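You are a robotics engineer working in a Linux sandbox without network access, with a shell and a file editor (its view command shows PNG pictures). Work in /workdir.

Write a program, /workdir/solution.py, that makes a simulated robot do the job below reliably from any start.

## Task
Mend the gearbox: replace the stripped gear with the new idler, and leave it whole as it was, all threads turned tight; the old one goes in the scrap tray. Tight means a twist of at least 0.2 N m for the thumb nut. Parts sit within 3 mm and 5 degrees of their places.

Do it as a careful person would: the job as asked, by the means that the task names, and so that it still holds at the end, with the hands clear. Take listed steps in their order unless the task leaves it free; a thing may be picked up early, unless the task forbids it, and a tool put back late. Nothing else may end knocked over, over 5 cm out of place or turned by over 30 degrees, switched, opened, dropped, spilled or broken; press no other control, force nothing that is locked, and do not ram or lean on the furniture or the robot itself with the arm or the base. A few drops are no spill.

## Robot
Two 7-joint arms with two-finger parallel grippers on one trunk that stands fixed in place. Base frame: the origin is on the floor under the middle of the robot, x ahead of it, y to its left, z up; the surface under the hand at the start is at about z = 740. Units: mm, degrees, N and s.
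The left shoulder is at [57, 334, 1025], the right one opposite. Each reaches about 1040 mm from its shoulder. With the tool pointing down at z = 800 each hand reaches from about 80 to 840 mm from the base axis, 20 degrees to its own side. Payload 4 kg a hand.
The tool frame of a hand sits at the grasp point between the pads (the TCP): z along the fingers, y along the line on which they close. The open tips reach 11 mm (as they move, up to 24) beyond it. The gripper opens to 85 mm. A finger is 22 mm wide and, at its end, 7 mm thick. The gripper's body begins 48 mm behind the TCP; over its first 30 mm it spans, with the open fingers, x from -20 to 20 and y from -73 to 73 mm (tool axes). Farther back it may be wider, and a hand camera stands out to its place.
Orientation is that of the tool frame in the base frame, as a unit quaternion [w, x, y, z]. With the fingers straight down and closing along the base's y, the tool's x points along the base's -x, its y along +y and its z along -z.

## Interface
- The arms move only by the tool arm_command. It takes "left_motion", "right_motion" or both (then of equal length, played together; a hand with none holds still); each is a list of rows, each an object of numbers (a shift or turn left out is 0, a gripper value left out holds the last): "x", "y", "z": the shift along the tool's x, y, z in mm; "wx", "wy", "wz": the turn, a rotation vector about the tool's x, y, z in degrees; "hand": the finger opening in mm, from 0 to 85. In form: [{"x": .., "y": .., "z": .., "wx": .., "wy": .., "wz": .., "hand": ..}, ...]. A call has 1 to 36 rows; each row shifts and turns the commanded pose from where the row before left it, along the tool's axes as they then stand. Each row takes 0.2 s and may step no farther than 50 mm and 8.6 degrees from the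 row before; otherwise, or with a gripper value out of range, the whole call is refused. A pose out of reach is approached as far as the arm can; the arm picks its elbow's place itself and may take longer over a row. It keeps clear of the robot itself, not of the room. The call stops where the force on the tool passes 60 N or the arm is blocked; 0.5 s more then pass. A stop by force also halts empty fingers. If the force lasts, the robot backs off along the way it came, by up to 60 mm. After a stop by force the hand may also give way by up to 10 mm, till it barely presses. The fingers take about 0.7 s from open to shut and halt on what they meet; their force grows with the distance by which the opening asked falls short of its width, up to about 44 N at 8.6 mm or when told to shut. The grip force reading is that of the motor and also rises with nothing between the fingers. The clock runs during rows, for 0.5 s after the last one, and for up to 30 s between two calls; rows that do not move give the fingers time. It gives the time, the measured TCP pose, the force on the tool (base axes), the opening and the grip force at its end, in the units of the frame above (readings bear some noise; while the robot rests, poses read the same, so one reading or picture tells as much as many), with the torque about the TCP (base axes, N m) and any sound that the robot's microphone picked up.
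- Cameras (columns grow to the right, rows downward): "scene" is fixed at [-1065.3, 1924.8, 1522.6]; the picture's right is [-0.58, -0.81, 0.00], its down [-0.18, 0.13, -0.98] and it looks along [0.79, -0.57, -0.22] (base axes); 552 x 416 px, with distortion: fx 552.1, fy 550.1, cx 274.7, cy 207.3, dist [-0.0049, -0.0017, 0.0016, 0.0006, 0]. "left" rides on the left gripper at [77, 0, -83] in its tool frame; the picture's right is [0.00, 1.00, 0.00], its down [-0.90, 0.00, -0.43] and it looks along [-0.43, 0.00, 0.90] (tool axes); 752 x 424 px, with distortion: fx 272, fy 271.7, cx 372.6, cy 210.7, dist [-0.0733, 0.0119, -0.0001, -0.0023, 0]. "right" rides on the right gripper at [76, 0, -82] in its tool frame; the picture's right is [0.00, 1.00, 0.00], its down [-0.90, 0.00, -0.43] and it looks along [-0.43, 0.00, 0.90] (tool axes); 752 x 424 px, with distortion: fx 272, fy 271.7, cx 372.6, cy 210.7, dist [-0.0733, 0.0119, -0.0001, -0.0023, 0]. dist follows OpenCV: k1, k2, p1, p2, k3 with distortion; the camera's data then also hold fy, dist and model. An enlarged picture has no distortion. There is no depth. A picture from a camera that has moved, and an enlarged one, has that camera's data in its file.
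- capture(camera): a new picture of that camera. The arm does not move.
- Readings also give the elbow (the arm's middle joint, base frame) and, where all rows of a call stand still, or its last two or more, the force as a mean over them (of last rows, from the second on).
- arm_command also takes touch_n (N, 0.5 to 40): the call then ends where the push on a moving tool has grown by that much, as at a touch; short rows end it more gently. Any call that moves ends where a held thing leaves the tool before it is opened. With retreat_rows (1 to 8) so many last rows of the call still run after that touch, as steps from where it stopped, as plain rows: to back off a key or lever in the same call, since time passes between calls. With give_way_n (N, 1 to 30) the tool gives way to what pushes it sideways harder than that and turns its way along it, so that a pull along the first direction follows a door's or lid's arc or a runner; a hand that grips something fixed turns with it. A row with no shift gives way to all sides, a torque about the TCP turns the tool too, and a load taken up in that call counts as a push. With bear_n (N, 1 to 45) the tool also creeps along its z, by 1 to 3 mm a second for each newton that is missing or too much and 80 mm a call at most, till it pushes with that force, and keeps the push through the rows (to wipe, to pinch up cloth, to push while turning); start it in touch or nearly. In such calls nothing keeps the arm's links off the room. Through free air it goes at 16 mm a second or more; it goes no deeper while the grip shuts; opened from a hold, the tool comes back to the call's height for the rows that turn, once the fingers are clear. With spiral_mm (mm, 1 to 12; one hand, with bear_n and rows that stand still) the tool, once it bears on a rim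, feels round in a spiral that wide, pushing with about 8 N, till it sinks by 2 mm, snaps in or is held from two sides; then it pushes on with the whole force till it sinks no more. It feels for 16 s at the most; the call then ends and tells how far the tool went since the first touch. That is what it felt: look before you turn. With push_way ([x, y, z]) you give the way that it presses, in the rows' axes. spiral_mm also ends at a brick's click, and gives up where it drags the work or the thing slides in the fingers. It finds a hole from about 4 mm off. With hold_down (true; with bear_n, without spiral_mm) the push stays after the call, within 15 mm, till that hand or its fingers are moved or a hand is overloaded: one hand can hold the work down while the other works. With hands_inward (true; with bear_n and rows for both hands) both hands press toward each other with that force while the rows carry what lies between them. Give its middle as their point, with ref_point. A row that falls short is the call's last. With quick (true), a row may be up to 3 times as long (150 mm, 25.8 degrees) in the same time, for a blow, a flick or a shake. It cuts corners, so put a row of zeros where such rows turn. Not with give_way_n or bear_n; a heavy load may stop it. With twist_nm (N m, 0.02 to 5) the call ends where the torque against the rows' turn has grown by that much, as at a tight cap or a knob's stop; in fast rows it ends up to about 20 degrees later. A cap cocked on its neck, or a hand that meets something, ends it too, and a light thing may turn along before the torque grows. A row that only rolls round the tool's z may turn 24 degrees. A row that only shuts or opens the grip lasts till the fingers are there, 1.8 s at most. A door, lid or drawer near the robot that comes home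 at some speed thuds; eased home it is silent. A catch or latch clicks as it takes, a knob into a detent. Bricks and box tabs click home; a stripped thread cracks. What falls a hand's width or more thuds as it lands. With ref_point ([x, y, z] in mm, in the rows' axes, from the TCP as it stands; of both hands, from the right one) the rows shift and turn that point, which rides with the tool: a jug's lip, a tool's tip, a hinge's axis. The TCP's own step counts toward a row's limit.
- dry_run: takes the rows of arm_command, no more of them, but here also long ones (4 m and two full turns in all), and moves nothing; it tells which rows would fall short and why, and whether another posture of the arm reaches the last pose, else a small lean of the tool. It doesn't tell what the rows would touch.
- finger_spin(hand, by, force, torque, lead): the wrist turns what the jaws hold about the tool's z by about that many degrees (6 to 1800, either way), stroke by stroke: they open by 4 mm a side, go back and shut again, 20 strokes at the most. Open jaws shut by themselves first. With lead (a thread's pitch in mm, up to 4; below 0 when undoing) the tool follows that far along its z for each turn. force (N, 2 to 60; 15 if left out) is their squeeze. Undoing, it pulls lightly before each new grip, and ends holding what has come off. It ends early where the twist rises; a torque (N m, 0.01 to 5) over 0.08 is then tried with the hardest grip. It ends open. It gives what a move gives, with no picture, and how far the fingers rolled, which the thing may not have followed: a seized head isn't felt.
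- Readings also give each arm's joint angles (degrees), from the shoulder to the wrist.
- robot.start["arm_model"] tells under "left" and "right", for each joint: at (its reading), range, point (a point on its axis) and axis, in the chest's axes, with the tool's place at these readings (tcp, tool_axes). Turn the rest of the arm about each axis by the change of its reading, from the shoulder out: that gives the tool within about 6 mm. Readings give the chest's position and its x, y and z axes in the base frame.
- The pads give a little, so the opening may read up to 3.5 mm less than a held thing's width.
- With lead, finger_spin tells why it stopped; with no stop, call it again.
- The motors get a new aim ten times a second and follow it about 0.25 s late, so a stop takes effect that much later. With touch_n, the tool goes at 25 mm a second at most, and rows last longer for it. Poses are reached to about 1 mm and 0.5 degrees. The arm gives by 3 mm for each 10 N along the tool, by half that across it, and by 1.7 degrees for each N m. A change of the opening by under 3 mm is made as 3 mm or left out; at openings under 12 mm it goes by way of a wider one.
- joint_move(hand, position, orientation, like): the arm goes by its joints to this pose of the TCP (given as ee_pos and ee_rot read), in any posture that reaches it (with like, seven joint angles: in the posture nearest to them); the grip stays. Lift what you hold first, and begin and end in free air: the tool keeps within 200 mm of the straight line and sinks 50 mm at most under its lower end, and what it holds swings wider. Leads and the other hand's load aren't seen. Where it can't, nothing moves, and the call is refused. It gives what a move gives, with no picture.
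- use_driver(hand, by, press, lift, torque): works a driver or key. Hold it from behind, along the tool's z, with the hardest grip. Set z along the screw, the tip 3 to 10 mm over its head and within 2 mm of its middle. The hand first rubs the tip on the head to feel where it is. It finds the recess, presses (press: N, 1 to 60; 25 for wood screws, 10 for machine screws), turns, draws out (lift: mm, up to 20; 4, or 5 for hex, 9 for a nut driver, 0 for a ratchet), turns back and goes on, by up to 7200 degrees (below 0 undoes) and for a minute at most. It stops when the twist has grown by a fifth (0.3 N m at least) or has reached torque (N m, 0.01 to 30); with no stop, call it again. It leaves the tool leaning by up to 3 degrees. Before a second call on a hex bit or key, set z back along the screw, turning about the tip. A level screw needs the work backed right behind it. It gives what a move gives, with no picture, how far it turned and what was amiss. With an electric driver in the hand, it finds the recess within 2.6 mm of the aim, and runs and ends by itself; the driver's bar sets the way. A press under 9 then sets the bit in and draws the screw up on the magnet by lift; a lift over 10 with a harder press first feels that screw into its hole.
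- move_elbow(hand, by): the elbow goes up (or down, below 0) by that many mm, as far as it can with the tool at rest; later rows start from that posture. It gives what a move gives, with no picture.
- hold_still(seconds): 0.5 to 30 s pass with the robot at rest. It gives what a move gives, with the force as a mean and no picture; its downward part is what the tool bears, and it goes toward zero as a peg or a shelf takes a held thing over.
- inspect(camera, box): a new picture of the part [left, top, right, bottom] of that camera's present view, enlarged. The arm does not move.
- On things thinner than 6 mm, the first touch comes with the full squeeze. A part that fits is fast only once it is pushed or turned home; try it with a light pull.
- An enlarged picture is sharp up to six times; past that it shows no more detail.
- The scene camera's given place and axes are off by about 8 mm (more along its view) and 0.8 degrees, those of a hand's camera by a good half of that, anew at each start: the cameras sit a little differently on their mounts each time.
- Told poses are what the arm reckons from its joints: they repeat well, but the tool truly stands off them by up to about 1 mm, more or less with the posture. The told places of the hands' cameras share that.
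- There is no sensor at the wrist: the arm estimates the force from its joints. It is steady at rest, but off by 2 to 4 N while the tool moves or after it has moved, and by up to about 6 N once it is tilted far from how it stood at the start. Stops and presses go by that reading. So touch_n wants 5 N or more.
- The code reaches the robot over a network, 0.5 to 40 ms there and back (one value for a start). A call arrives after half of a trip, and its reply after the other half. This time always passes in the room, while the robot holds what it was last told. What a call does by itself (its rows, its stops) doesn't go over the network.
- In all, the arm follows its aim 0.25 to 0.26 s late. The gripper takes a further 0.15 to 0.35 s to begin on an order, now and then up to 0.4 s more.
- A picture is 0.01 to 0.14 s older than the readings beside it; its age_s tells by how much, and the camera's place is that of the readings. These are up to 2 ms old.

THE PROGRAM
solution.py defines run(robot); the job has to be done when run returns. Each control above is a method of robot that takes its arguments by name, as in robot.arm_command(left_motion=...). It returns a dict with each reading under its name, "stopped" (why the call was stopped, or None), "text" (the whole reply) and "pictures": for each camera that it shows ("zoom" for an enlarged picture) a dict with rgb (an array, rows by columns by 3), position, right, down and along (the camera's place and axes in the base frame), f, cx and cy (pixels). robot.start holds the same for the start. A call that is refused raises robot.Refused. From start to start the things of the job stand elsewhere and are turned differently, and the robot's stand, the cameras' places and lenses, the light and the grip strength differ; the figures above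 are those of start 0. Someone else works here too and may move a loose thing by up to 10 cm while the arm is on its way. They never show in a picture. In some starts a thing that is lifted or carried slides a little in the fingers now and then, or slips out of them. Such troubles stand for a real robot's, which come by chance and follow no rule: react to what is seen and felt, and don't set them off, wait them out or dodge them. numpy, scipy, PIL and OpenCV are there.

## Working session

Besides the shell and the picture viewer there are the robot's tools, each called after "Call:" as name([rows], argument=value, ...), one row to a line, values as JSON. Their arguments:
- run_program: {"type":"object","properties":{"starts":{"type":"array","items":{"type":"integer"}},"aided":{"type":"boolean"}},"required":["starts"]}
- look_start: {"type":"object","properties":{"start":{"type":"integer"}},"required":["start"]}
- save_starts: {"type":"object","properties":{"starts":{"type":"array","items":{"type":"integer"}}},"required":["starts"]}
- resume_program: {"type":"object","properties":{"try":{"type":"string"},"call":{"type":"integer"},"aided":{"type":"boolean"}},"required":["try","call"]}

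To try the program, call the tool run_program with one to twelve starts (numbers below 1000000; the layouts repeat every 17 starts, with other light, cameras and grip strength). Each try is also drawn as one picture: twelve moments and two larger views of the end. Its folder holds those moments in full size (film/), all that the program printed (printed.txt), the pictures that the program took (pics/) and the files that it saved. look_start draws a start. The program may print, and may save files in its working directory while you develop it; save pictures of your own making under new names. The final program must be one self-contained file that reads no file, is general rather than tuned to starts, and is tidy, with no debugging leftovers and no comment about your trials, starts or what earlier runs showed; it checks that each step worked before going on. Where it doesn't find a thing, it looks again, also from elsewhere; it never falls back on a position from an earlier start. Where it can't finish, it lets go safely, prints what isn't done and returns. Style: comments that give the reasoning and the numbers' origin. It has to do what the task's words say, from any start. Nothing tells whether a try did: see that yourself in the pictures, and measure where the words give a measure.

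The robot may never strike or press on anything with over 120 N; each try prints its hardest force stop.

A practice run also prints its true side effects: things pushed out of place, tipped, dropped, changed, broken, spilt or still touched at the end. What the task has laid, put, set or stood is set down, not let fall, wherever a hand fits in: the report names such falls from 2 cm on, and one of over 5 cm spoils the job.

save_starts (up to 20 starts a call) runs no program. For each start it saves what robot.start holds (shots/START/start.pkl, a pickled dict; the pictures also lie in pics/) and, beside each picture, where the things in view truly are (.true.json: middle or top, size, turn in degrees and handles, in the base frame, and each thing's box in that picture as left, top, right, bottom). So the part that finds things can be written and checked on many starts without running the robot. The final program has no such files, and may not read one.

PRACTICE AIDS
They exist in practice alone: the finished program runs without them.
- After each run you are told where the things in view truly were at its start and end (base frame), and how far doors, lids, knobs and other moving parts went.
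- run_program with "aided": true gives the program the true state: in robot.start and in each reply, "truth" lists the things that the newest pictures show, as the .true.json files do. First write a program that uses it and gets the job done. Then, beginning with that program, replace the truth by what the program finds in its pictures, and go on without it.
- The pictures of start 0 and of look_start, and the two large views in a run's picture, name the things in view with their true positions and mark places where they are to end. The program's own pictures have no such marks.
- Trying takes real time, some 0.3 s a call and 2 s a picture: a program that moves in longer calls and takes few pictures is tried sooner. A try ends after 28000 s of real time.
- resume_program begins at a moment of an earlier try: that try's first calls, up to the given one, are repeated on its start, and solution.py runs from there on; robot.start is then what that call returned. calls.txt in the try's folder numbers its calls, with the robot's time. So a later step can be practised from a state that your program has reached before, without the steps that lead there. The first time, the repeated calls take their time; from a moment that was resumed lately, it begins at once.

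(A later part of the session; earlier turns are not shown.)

```bash
cd /workdir && cat src/15_lie.py src/20_box.py
```

```text
# ---------------------------------------------------------------------------- fallen parts
class Lie(namedtuple("Lie", "face frame quality")):
    """How a part lies: the middle of its top face, and its axes as a matrix's columns."""

    @property
    def axis(self):
        return self.frame[:, 2]

    def shapes(self, kind):
        return [self.face + shape @ self.frame.T for shape in kind.shapes()]


def tipped_frames(most, step):
    """Frames whose axes are spread evenly, up to that angle from the vertical."""
    return [turn(azimuth * UP) @ turn([0.0, tip, 0.0]) for tip in np.arange(0, most + 1, step)
            for azimuth in np.linspace(0, 360, max(1, round(360 * np.sin(np.radians(tip)) / step)), endpoint=False)]


class Screen:
    """A view's evidence for a colour, on a plane through a point and square to the line of sight.
    The colour counts for a part and the bench against it. A white highlight may well be on
    brass; anything else may be behind the part or hide it."""

    def __init__(self, view, colour, point, reach, cell):
        self.eye, self.point, self.cell = view.camera()[0], point, cell
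        self.sight = (point - self.eye) / np.linalg.norm(point - self.eye)
        self.axes = np.array(plane_axes(-self.sight))
        self.half = int(reach / cell)
        masks = view.colours()
        evidence = np.select([masks[colour], masks["bench"] | masks["red"] | masks["blue"], view.rgb.min(2) > 215],
                             [1.0, -1.0, 0.4], -0.3).astype(np.float32)
        steps = np.moveaxis(np.mgrid[-self.half:self.half + 1, -self.half:self.half + 1], 0, -1) * cell
        self.evidence = view.sample(evidence, point + steps @ self.axes)

    def cells(self, points):
        """Where points appear, in cells from the middle."""
        rays = points - self.eye
        hits = self.eye + rays * ((self.point - self.eye) @ self.sight / (rays @ self.sight))[:, None]
        return (hits - self.point) @ self.axes.T / self.cell

    def sums(self, shapes):
        """The evidence within the shapes' outline in mm2, for every shift of it."""
        corners = [self.cells(shape) for shape in shapes]
        half = int(np.abs(np.vstack(corners)).max()) + 1
        mask = np.zeros((2 * half + 1,) * 2, np.uint8)
        for points in corners:
            hull = cv2.convexHull(((points[:, ::-1] + half) * 16).astype(np.int32))
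            cv2.fillConvexPoly(mask, hull, 1, shift=4)
        return cv2.filter2D(self.evidence, -1, mask.astype(np.float32), borderType=cv2.BORDER_CONSTANT) * self.cell ** 2


def match_body(views, kind, middle, offsets, frames, cell, bench):
    """Of these frames and these offsets of a round part's middle, the pair whose outlines suit
    the views best. The quality is the evidence over the area that the part shows when upright."""
    reach = np.abs(offsets).max() * 1.3 + kind.radius + 8
    screens = [Screen(view, kind.colour, middle, reach, cell) for view in views]
    spots = [tuple(np.clip(np.round(s.cells(middle + offsets)).astype(int) + s.half, 0, 2 * s.half).T) for s in screens]
    best = Lie(middle, frames[0], -np.inf)
    for frame in frames:
        lie = Lie(middle + frame[:, 2] * kind.height / 2, frame, 0.0)
        shapes = lie.shapes(kind)
        score = np.mean([s.sums(shapes)[spot] for s, spot in zip(screens, spots)], 0) / (np.pi * kind.radius ** 2)
        # It can't be in the bench, and is likelier on it than on something else.
        over = np.vstack(shapes)[:, 2].min() + offsets[:, 2] - bench
        score -= np.where(over < -2, 9.0, np.clip(over - 1, 0, 4) * 0.008)
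        k = int(np.argmax(score))
        if score[k] > best.quality:
            best = Lie(lie.face + offsets[k], frame, float(score[k]))
    return best


def find_body(views, kind, guess, bench):
    """How a nut or gear lies near the guess, from its outlines: roughly, then ever more finely."""
    lie = Lie(at_height(guess, bench + 45 + kind.height / 2), np.eye(3), 0.0)
    for reach, step, most, angle in (((42, 42, 42), 3.0, 180, 45), ((12, 12, 18), 1.5, 180, 15), ((3, 3, 4), 0.5, 16, 4)):
        offsets = np.stack(np.meshgrid(*(np.arange(-r, r + 0.1, step) for r in reach)), -1).reshape(-1, 3)
        frames = [lie.frame @ frame for frame in tipped_frames(most, angle)]
        lie = match_body(views, kind, lie.face - lie.axis * kind.height / 2, offsets, frames, max(0.4, step / 2), bench)
    return lie


def find_cover(views, guess, bench):
    """How the cover lies near the guess. Its plate is clear, so the knob and the bush have to tell."""
    best = Lie(guess, np.eye(3), 0.0)
    for view in views:
        sight = guess - view.camera()[0]
        starts = [(*search_face(view, COVER.rings, guess + sight * (bench + height - guess[2]) / sight[2], 62.0, frame[:, 2]), frame[:, 2])
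                  for height in (20, 38, 56, 74) for frame in tipped_frames(44, 22)]
        starts.sort(key=lambda start: -start[1])
        for centre, _, normal in starts[:8]:
            knob = fit_face(view, COVER.rings, centre, normal, 5)
            if knob.quality > max(best.quality, 0.5) and knob.centre[2] > bench + 8:
                yaw = cover_bearing(view, knob.centre, knob.normal, 0.0)
                if yaw is not None:
                    best = Lie(knob.centre, np.c_[(*plane_axes(knob.normal), knob.normal)] @ turn(yaw * UP), knob.quality)
    return best


# ---------------------------------------------------------------------------- the gearbox
class Box(namedtuple("Box", "middle yaw")):
    """The gearbox's pose: its middle on the bench top, and the bearing of its length."""

    def point(self, along, height=0.0, across=0.0):
        return self.middle + along * heading(self.yaw) + across * heading(self.yaw + 90) + height * UP


# How the closed gearbox looks from above: colour, radius, height, places (along, across), weight.
GEARBOX_LOOK = (
    ("brass", 10, NUT_SEAT + 12, [(along, 0) for along in STUD_AT], 1.0),
    ("blue", 24, GEAR_SEAT + GEAR_FACE, [(SHAFT_AT - BUSH_BACK, 0)], 1.5),
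    ("blue", 8, 5, [(along, across) for along in (-111, 111) for across in (-12, 12)], 0.25),
    ("blue", 20, GEAR_SEAT + GEAR_FACE, [(25, 0)], -1.0),
    ("brass", 10, NUT_SEAT + 12, [(along, across) for along in STUD_AT for across in (-40, 40)], -0.5),
    ("bench", 14, GEAR_SEAT, [(-60, 0), (0, 0), (60, 0)], -0.5),
    ("bench", 10, 0, [(along, across) for along in (-90, 0, 90) for across in (-80, 80)], 0.25),
)


def match_gearbox(views):
    """The pose within the arms' reach that best explains the views, and its score."""
    cell = 3.0
    x, y = np.mgrid[200:1000:cell, -700:700:cell]
    layers = []
    for colour, radius, height, places, weight in GEARBOX_LOOK:
        points = np.stack([x, y, np.full_like(x, BENCH_Z + height)], -1)
        seen = [view.sample(view.colours()[colour].astype(np.float32), points) for view in views]
        size = (int(round(1.8 * radius / cell)) | 1,) * 2
        shares = [cv2.blur(part, size) for part in seen]
        # A finger may hide a mark in one view, so the best view speaks for a mark.
        layers.append((np.max(shares, 0) if weight > 0 else np.mean(shares, 0), places, weight))
    best = (-np.inf, None)
    for yaw in range(-180, 180, 4):
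        score = np.zeros(x.shape, np.float32)
        for layer, places, weight in layers:
            for along, across in places:
                dx, dy, _ = (along * heading(yaw) + across * heading(yaw + 90)) / cell
                score += weight * cv2.warpAffine(layer, np.float32([[1, 0, -dy], [0, 1, -dx]]), x.shape[::-1])
        i, j = np.unravel_index(np.argmax(score), score.shape)
        if score[i, j] > best[0]:
            best = (float(score[i, j]), Box(np.array([x[i, j], y[i, j], BENCH_Z]), float(yaw)))
    return best[1], best[0]


def gearbox_marks(box):
    """The round faces on the closed gearbox: their circles and their places."""
    return ([(NUT.rings, box.point(along, NUT_SEAT + NUT.height)) for along in STUD_AT]
            + [(COVER.rings, box.point(SHAFT_AT, COVER_SEAT + COVER.height))])


def adjust(eye, box, sightings):
    """Fit the camera's error and the gearbox's pose to sightings (view, mark, pixel, distance).
    Gives the gearbox and each sighting's miss in mm."""
    views = list({id(s[0]): s[0] for s in sightings}.values())

    def misses(values):
        error, marks = values[:6], gearbox_marks(Box(values[6:9], values[9]))
        result = []
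        for view, mark, pixel, distance in sightings:
            point = marks[mark][1] + values[10:].reshape(-1, 3)[views.index(view)]
            across = (view.project(point, error) - pixel) * distance / view.focal[0]
            # A circle's size tells its distance some ten times less well than its place.
            result.append([*across, 0.1 * (np.linalg.norm(point - view.camera(error)[0]) - distance)])
        return np.array(result)

    def residuals(values):
        # Spreads by the task: the mount some 5 mm and 0.5 degrees, each told pose up to 1 mm.
        soft = np.arcsinh(misses(values).ravel() / 0.15)
        return np.r_[soft, values[:3] / 5, values[3:6] / 0.5, (values[8] - BENCH_Z) / 2, values[10:] / 0.4]

    values = least_squares(residuals, np.r_[eye.error, box.middle, box.yaw, np.zeros(3 * len(views))]).x
    eye.error = values[:6]
    return Box(values[6:9], float(values[9])), np.linalg.norm(misses(values), axis=1)


def sight_marks(view, box, reach):
    """The gearbox's round faces that show well in this view."""
    sightings = []
    for mark, (rings, place) in enumerate(gearbox_marks(box)):
        if view.sees(place, 15):
            face = find_face(view, rings, place, reach, 3, (0.0, -7.0, 7.0) if reach > 8 else (0.0,))
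            if face.quality > 0.6 and abs(face.centre[2] - place[2]) < 2 + reach:
                distance = np.linalg.norm(face.centre - view.camera()[0])
                sightings.append((view, mark, view.project(face.centre), distance))
    return sightings


def round_patches(views, colour, radius, z, area):
    """Places in the area (an array of points) where a view shows a lone round patch of the
    colour, most distinct first."""
    cell = float(area[1, 0, 0] - area[0, 0, 0])
    points = np.dstack([area[..., :2], np.full(area.shape[:2], z)])
    span = int((radius + 18) / cell) + 1
    distance = np.hypot(*np.mgrid[-span:span + 1, -span:span + 1]) * cell
    inner, outer = distance <= radius - 1, (distance > radius + 8) & (distance < radius + 18)
    kernel = (inner / inner.sum() - outer / outer.sum()).astype(np.float32)
    score = np.max([cv2.filter2D(view.sample(view.colours()[colour].astype(np.float32), points), -1, kernel)
                    for view in views], 0)
    smooth = cv2.GaussianBlur(score, (0, 0), 1.0)
    peaks = (smooth == ndimage.maximum_filter(smooth, 2 * span + 1)) & (score > 0.4)
    order = np.argsort(-score[peaks])
    return list(zip(points[peaks][order], score[peaks][order]))


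def match_tray(views, area, allowed):
    """The red tray's footprint and the share of it that is seen red. Bare bench within the
    outline counts against a place, and red outside; what is hidden counts neither way."""
    cell = float(area[1, 0, 0] - area[0, 0, 0])
    points = np.dstack([area[..., :2], np.full(area.shape[:2], BENCH_Z + TRAY_HEIGHT / 2)])
    red, bench = (np.mean([view.sample(view.colours()[colour].astype(np.float32), points) for view in views], 0)
                  for colour in ("red", "bench"))
    seen = np.maximum(red + bench, 0.5 / len(views))
    red, bench = red / seen, bench / seen
    span = int((np.hypot(*TRAY_HALF) + 20) / cell)
    dx, dy = np.mgrid[-span:span + 1, -span:span + 1] * cell
    best = (-np.inf, None, 0.0)
    for yaw in range(0, 180, 6):
        c, s, _ = heading(yaw)
        beyond = np.maximum(np.abs(dx * c + dy * s) - TRAY_HALF[0], np.abs(dy * c - dx * s) - TRAY_HALF[1])
        inner, outer = (beyond <= 0).astype(np.float32), ((beyond > 0) & (beyond < 20)).astype(np.float32)
        share = cv2.filter2D(red, -1, inner / inner.sum())
        score = share + cv2.filter2D(bench - red, -1, outer / inner.sum() / 2) - cv2.filter2D(bench, -1, inner / inner.sum())
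        i, j = np.unravel_index(np.argmax(np.where(allowed, score, -9)), score.shape)
        if score[i, j] > best[0]:
            best = (score[i, j], Footprint(at_height(points[i, j], BENCH_Z), yaw, TRAY_HALF, TRAY_HEIGHT), share[i, j])
    return best[1], float(best[2])
```

```bash
cd /workdir && cat src/30_hand.py src/40_map.py
```

```text
# ---------------------------------------------------------------------------- the hands
SHOULDER = np.array([57.0, 334.0, 1025.0])      # the left one, as the task gives it
WRIST_BACK = 309.0              # from the TCP to the wrist's centre, by the arm model
STRETCH_EASY, STRETCH_MOST = 695.0, 727.0       # shoulder to wrist; the straight arm spans 734
ROLL_RANGE = 300.0              # of the last joint's 360, with room for the elbow's swing
TIP = 24.0                      # the fingertips stand this far beyond the TCP when gripping
DOWN = np.diag([-1.0, 1.0, -1.0])
ROW_TURN, ROW_ROLL = 8.4, 24.0  # the limits of a row, the first with a margin for rounding
EMPTY = 6.0                     # fingers that shut further hold none of the parts
USUAL_POSTURE = [-20, 25, -50, 85, 18, 82, 145]     # joint angles with room to reach all over the bench
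TOUCH = 7.0                     # clear of the 2 to 4 N by which the moving arm's estimate is off
NUDGE = 16.0                    # lets a chamfer push the arm aside by 1.5 mm, at 7 N a mm

# Corners of the fingers, gripper, camera and wrist in the tool frame, for keeping clear.
HAND_OUTLINE = np.array(
    [(sx * x, sy * y, z) for x, y, z in ((11, 28, TIP), (11, 50, -15), (20, 73, -48), (20, 35, -48))
     for sx in (-1, 1) for sy in (-1, 1)]
    + [(x, y, z) for x, z in ((60, -70), (100, -75), (100, -115), (72, -150)) for y in (-21, 21)]
    + [(50 * np.cos(a), 50 * np.sin(a), z) for a in np.arange(0, 6.28, 0.79) for z in (-130, -220, -320)], float)


def tip_reach(opening):
    """How far the fingertips stand beyond the TCP. They swing on 57 mm links: 11 open, 24 shut."""
    return np.sqrt(57.0 ** 2 - ((opening - 11.0) / 2) ** 2) - 33.0


def finger_outline(opening):
    """Points on both fingers in the tool frame; they thicken from 7 mm at their ends."""
    return np.array([(x, side * (opening / 2 + share * thick), tip_reach(opening) - back)
                     for thick, back in ((7, 0), (9, 12), (16, 22), (25, 40))
                     for share in (0, 1) for side in (-1, 1) for x in (-11, 0, 11)])


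class Pose(namedtuple("Pose", "place yaw tilt")):
    """A tool pose: fingers down, then tilted (a rotation vector), then turned about the vertical.
    At yaw 0 the camera is on the robot's side of the fingers. Yaw is not wrapped, because it
    stands for the last joint's angle."""

    @property
    def axes(self):
        return turn(self.yaw * UP) @ turn(self.tilt) @ DOWN

    def raised(self, by):
        return self._replace(place=self.place + by * UP)

    def toward(self, other, share):
        return Pose(*(a + share * (b - a) for a, b in zip(self, other)))

    def to_world(self, points):
        return self.place + points @ self.axes.T


def lean_tilt(lean):
    """A lean about the line on which the fingers close; above 0 it dips the camera."""
    return np.array([0.0, -lean, 0.0])


def tilt_onto(start, end):
    """The least rotation (as a vector) that takes one unit vector onto another."""
    axis = np.cross(start, end)
    size = np.linalg.norm(axis)
    return axis * np.degrees(np.arctan2(size, start @ end)) / max(size, 1e-9)


class Grip(namedtuple("Grip", "face tilt twist")):
    """How a part sits in the hand: the middle of its top face in the tool frame, the tool's
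    tilt at which it is upright, and its bearing less the tool's yaw."""

    def pose(self, face, yaw):
        """The tool pose that has the part upright with its top face at that place."""
        pose = Pose(np.zeros(3), yaw, self.tilt)
        return pose._replace(place=face - pose.to_world(self.face))


def planned_grip(kind, lean):
    """A round part stands upright between pads that lean about their closing line. Its axis
    crosses them 5 mm from their ends, nearer to the low corner the more they lean."""
    pad = np.array([0.15 * lean, 0.0, TIP - 5.0])
    angle = np.radians(abs(lean))
    low_corner = 5.0 * np.cos(angle) + (11.0 - abs(pad[0])) * np.sin(angle)
    up = Pose(pad, 0.0, lean_tilt(lean)).axes.T @ UP
    return Grip(pad + (kind.depth - low_corner) * up, lean_tilt(lean), 0.0)


class Hand:
    """One arm with its gripper and camera. Every move is reckoned from the measured pose."""

    def __init__(self, robot, readings, name):
        self.robot, self.readings, self.name = robot, readings, name
        self.side = 1.0 if name == "left" else -1.0
        self.shoulder = SHOULDER * [1, self.side, 1]
        self.eye = Eye()
        self.first_view = View(robot.start["pictures"][name], self.eye)
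        self.first_pose = self.pose
        self.box = None             # the gearbox as this arm measures it
        self.part = None            # what it holds, and how
        self.grip = None

    @property
    def pose(self):
        w, x, y, z = self.readings[self.name + "_ee_rot"]
        return self.pose_with(np.array(self.readings[self.name + "_ee_pos"], float),
                              Rotation.from_quat([x, y, z, w]).as_matrix())

    def pose_with(self, place, axes):
        """The pose with these tool axes, its yaw as near as can be to the middle of the wrist's range."""
        swing = tilt_onto(UP, -axes[:, 2])
        middle = self.yaw_at(place, ROLL_RANGE / 2)
        yaw = middle + wrap(bearing(-(turn(-swing) @ axes)[:, 0]) - middle)
        return Pose(place, yaw, turn(-yaw * UP) @ swing)

    @property
    def opening(self):
        return float(self.readings[self.name + "_grip_width"])

    @property
    def bench(self):
        """The bench top's height as this arm measures it."""
        return self.box.middle[2]

    def load(self):
        """Points on the held part, in the tool frame."""
        return self.grip.face + np.vstack(self.part.kind.shapes()) @ Pose(None, -self.grip.twist, self.grip.tilt).axes

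    def yaw_at(self, place, roll):
        """The yaw at which the last joint has used this much of its range."""
        return bearing(place - self.shoulder) + self.side * roll

    def yaws(self, place, period=15.0, offset=0.0):
        """All yaws of the form offset + k * period that the wrist can take at that place."""
        low, high = sorted(self.yaw_at(place, roll) for roll in (0.0, ROLL_RANGE))
        return np.arange(low + (offset - low) % period, high, period)

    def arm(self, pose):
        """From the shoulder to the wrist."""
        return pose.to_world(np.array([0.0, 0.0, -WRIST_BACK])) - self.shoulder

    def stretch(self, pose):
        return float(np.linalg.norm(self.arm(pose)))

    def drawn_in(self, pose, limit):
        """The pose, shifted toward the shoulder till the arm's stretch is within the limit."""
        arm = self.arm(pose)
        excess = np.hypot(*arm[:2]) - np.sqrt(max(limit ** 2 - arm[2] ** 2, 0.0))
        return pose._replace(place=pose.place - max(excess, 0.0) * heading(bearing(arm)))

    def send(self, rows, **options):
        """Play rows, 36 to a call; gives the reason if they were cut short."""
        for first in range(0, len(rows), 36):
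            reply = self.robot.arm_command(**{self.name + "_motion": rows[first:first + 36]}, **options)
            self.readings.update(reply)
            if self.part is not None and self.opening < EMPTY:
                self.lose_part()
            if reply["stopped"]:
                return reply["stopped"]
        return None

    def lose_part(self):
        part, self.part = self.part, None
        part.face, part.astray = at_height(self.pose.place, self.bench + part.kind.height), True
        raise Mishap(f"the {part.kind.name} slipped out of the fingers")

    def rows_through(self, legs):
        """Rows that go straight from pose to pose; a leg is a pose and the mm for each row."""
        rows, last = [], self.pose
        for goal, step in legs:
            swept = abs(goal.yaw - last.yaw) + np.linalg.norm(goal.tilt - last.tilt)
            count = int(np.ceil(max(np.linalg.norm(goal.place - last.place) / step, swept / ROW_TURN, 1)))
            stops = [last.toward(goal, k / count) for k in range(count + 1)]
            for a, b in zip(stops, stops[1:]):
                spin = Rotation.from_matrix(a.axes.T @ b.axes).as_rotvec(degrees=True)
                values = np.r_[a.axes.T @ (b.place - a.place), spin]
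                rows.append(dict(zip(("x", "y", "z", "wx", "wy", "wz"), map(float, values))))
            last = goal
        return rows

    def move(self, poses, step, opening=None):
        """Through the poses by step mm a row; a still row at the end lets the arm catch up."""
        rows = self.rows_through([(pose, step) for pose in poses]) + [{}]
        if opening is not None:
            rows[0]["hand"] = opening
        return self.send(rows)

    def feel(self, pose, force=TOUCH):
        """Down toward the pose till the first touch, the last 14 mm at 10 mm a second.
        Tells whether there was a touch."""
        legs = [(pose.raised(14), 4.0)] if self.pose.place[2] > pose.place[2] + 18 else []
        return self.send(self.rows_through(legs + [(pose, 2.0)]), touch_n=force) is not None

    def take_usual_posture(self):
        """With its second joint bent the other way, an arm runs into its first joint's stop."""
        if self.readings[self.name + "_joint angles"][1] < 0:
            self.readings.update(self.robot.joint_move(
                hand=self.name, position=at_height(self.pose.place, 1130.0).tolist(),
                orientation=[0, 0, 1, 0], like=USUAL_POSTURE))

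    def set_opening(self, width):
        return self.send([{"hand": float(width)}])

    def look(self):
        return View(self.robot.capture(camera=self.name)["pictures"][self.name], self.eye)

    def zoom(self, point, radius):
        """An enlarged picture that shows at least this radius around the point."""
        as_at_first = self.first_pose.to_world((point - self.pose.place) @ self.pose.axes)
        size = self.first_view.size
        half = np.clip(radius / self.first_view.pixel_size(as_at_first), size[1] / 12, size[1] / 2 - 1)
        half = half * size / size[1]
        middle = np.clip(self.first_view.project(as_at_first), half, size - half)
        box = [int(value) for value in np.r_[middle - half, middle + half]]
        return View(self.robot.inspect(camera=self.name, box=box)["pictures"]["zoom"], self.eye)


def roll_rows(angle, lead=0.0):
    """Rows that turn the tool counterclockwise, seen from above, and rise by lead for each turn."""
    count = int(np.ceil(abs(angle) / ROW_ROLL))
    return [{"wz": -angle / count, "z": -lead * angle / count / 360}] * count


# ---------------------------------------------------------------------------- the bench
class Footprint(namedtuple("Footprint", "middle yaw half height")):
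    """A box that stands on the bench."""

    def beyond(self, points):
        """How far points lie outside its outline; below 0 inside."""
        along, across = (np.abs((points - self.middle) @ heading(self.yaw + by)) for by in (0, 90))
        return np.maximum(along - self.half[0], across - self.half[1])

    def distance(self, points):
        """From the nearest of the points; below 0 if one is inside."""
        return float(np.maximum(self.beyond(points), points[:, 2] - BENCH_Z - self.height).min())

    def walls(self, thickness=4.0):
        """The four walls that it has if it is hollow."""
        return [Footprint(self.middle + (self.half[k % 2] - thickness / 2) * heading(self.yaw + 90 * k),
                          self.yaw + 90 * k, (thickness / 2, self.half[1 - k % 2]), self.height) for k in range(4)]


class BenchMap:
    """How high things stand on the bench, on the safe side: whatever no picture has shown
    to be bare bench counts as occupied."""

    CELL = 4.0
    CORNER = np.array([60.0, -800.0])
    LEVEL = 10.0
    UNKNOWN_HEIGHT = 85.0       # the tallest tools on such a bench
    LOOSE_HEIGHT = 25.0         # any part may be moved anywhere, so carry over at least this
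    TENT_HEIGHT = 270.0         # leaflets stand as tents
    TENT_SLOPE = 6.0            # twice as steep as their sides, since their ends are upright

    def __init__(self):
        self.x, self.y = np.mgrid[self.CORNER[0]:1150:self.CELL, self.CORNER[1]:800:self.CELL]
        self.points = np.stack([self.x, self.y, np.full_like(self.x, BENCH_Z)], -1)
        self.things = {}        # footprints of what has been recognised or put down
        self.survey([], {})

    def disc(self, radius):
        return cv2.getStructuringElement(cv2.MORPH_ELLIPSE, (2 * int(round(radius / self.CELL)) + 1,) * 2)

    def covered(self, print_, margin=0.0):
        return print_.beyond(self.points) < margin

    def survey(self, views, things):
        bare, white = np.zeros(self.x.shape, bool), np.zeros(self.x.shape, bool)
        for view in views:
            bare |= view.sample(view.colours()["bench"].astype(np.float32), self.points) > 0.9
            white |= view.sample(view.colours()["white"].astype(np.float32), self.points) > 0.5
        # Stray greenish specks are not bench; what lies outside the bench's outline is floor.
        bare = cv2.morphologyEx(bare.astype(np.uint8), cv2.MORPH_OPEN, self.disc(4)) > 0
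        broad = cv2.morphologyEx(bare.astype(np.uint8), cv2.MORPH_OPEN, self.disc(24))
        self.top = np.zeros(bare.shape, np.uint8)
        if broad.any():
            cv2.fillConvexPoly(self.top, cv2.convexHull(cv2.findNonZero(broad)), 1)
        self.bare = bare & (self.top > 0)
        # A known thing hides some bench behind it, which needn't count as a tall unknown.
        known = np.zeros(bare.shape, bool)
        for print_ in things.values():
            known |= self.covered(print_, 25.0)
        hidden = ~bare & ~known
        paper = cv2.morphologyEx((white & hidden & (self.top > 0)).astype(np.uint8), cv2.MORPH_CLOSE, self.disc(30)) & hidden
        paper = cv2.dilate(cv2.morphologyEx(paper, cv2.MORPH_OPEN, self.disc(32)), self.disc(16)) & hidden
        self.paper = paper > 0
        inside = ndimage.distance_transform_edt(paper) * self.CELL
        unknown = hidden & (paper == 0) & (cv2.erode(self.top, self.disc(12)) > 0)
        bulky = cv2.morphologyEx(unknown.astype(np.uint8), cv2.MORPH_CLOSE, self.disc(8))
        bulky = cv2.morphologyEx(bulky, cv2.MORPH_OPEN, self.disc(8)) > 0
        self.ground = np.maximum(np.minimum(self.TENT_SLOPE * inside, self.TENT_HEIGHT),
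                                 bulky * self.UNKNOWN_HEIGHT)
        self.things = dict(things)
        self.refresh()

    def note(self, name, print_):
        """Enter where a thing is now; None when it has left the bench."""
        self.things.pop(name, None)
        if print_ is not None:
            self.things[name] = print_
        self.refresh()

    def refresh(self):
        height = self.ground.copy()
        for print_ in self.things.values():
            height = np.maximum(height, self.covered(print_) * print_.height)
        self.skyline = np.maximum(cv2.dilate(height.astype(np.float32), self.disc(12)), self.LOOSE_HEIGHT)
        # For each level, the distance to the nearest thing that stands higher.
        self.room = np.array([
            cv2.distanceTransform((height <= level).astype(np.uint8), cv2.DIST_L2, 5).clip(0, 100) * self.CELL
            for level in np.arange(0, self.TENT_HEIGHT + 1, self.LEVEL)])

    def cells(self, points):
        index = np.round((points[..., :2] - self.CORNER) / self.CELL).astype(int)
        return tuple(np.moveaxis(np.clip(index, 0, np.array(self.x.shape) - 1), -1, 0))

    def is_low(self, place):
        """Neither a leaflet nor a known thing is at this place."""
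        cell = self.cells(place)
        return not self.paper[cell] and not any(self.covered(p)[cell] for p in self.things.values())

    def clearance(self, points):
        """The least sideways distance from these points to anything as high as they are."""
        levels = np.clip((points[:, 2] - BENCH_Z) // self.LEVEL, 0, len(self.room) - 1).astype(int)
        return float(self.room[(levels,) + self.cells(points)].min())

    def lift_needed(self, points):
        """How far these points must rise to pass 10 mm over everything."""
        return float(np.max(BENCH_Z + self.skyline[self.cells(points)] + 10.0 - points[:, 2]))

    def free_places(self, half, yaws, near):
        """Places (with their yaws) where a rectangle has bare bench all round, nearest first.
        Those by the bench's edge count as farther, since a part may roll."""
        to_edge = ndimage.distance_transform_edt(self.top) * self.CELL
        free, risk = self.bare & (to_edge > 16), 1.5 * np.maximum(0.0, 110.0 - to_edge[::3, ::3])
        for print_ in self.things.values():
            free &= ~self.covered(print_, 6.0)
        span = int(np.hypot(*half) / self.CELL) + 1
        dx, dy = np.mgrid[-span:span + 1, -span:span + 1] * self.CELL
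        places = []
        for extra, yaw in yaws:
            c, s, _ = heading(yaw)
            shape = (np.abs(dx * c + dy * s) <= half[0]) & (np.abs(dy * c - dx * s) <= half[1])
            fits = cv2.erode(free.astype(np.uint8), shape.astype(np.uint8))[::3, ::3] > 0
            places += [(gap(p, near) + extra + r, p, yaw) for p, r in zip(self.points[::3, ::3][fits], risk[fits])]
        places.sort(key=lambda entry: entry[0])
        return [(p, yaw) for _, p, yaw in places]
```

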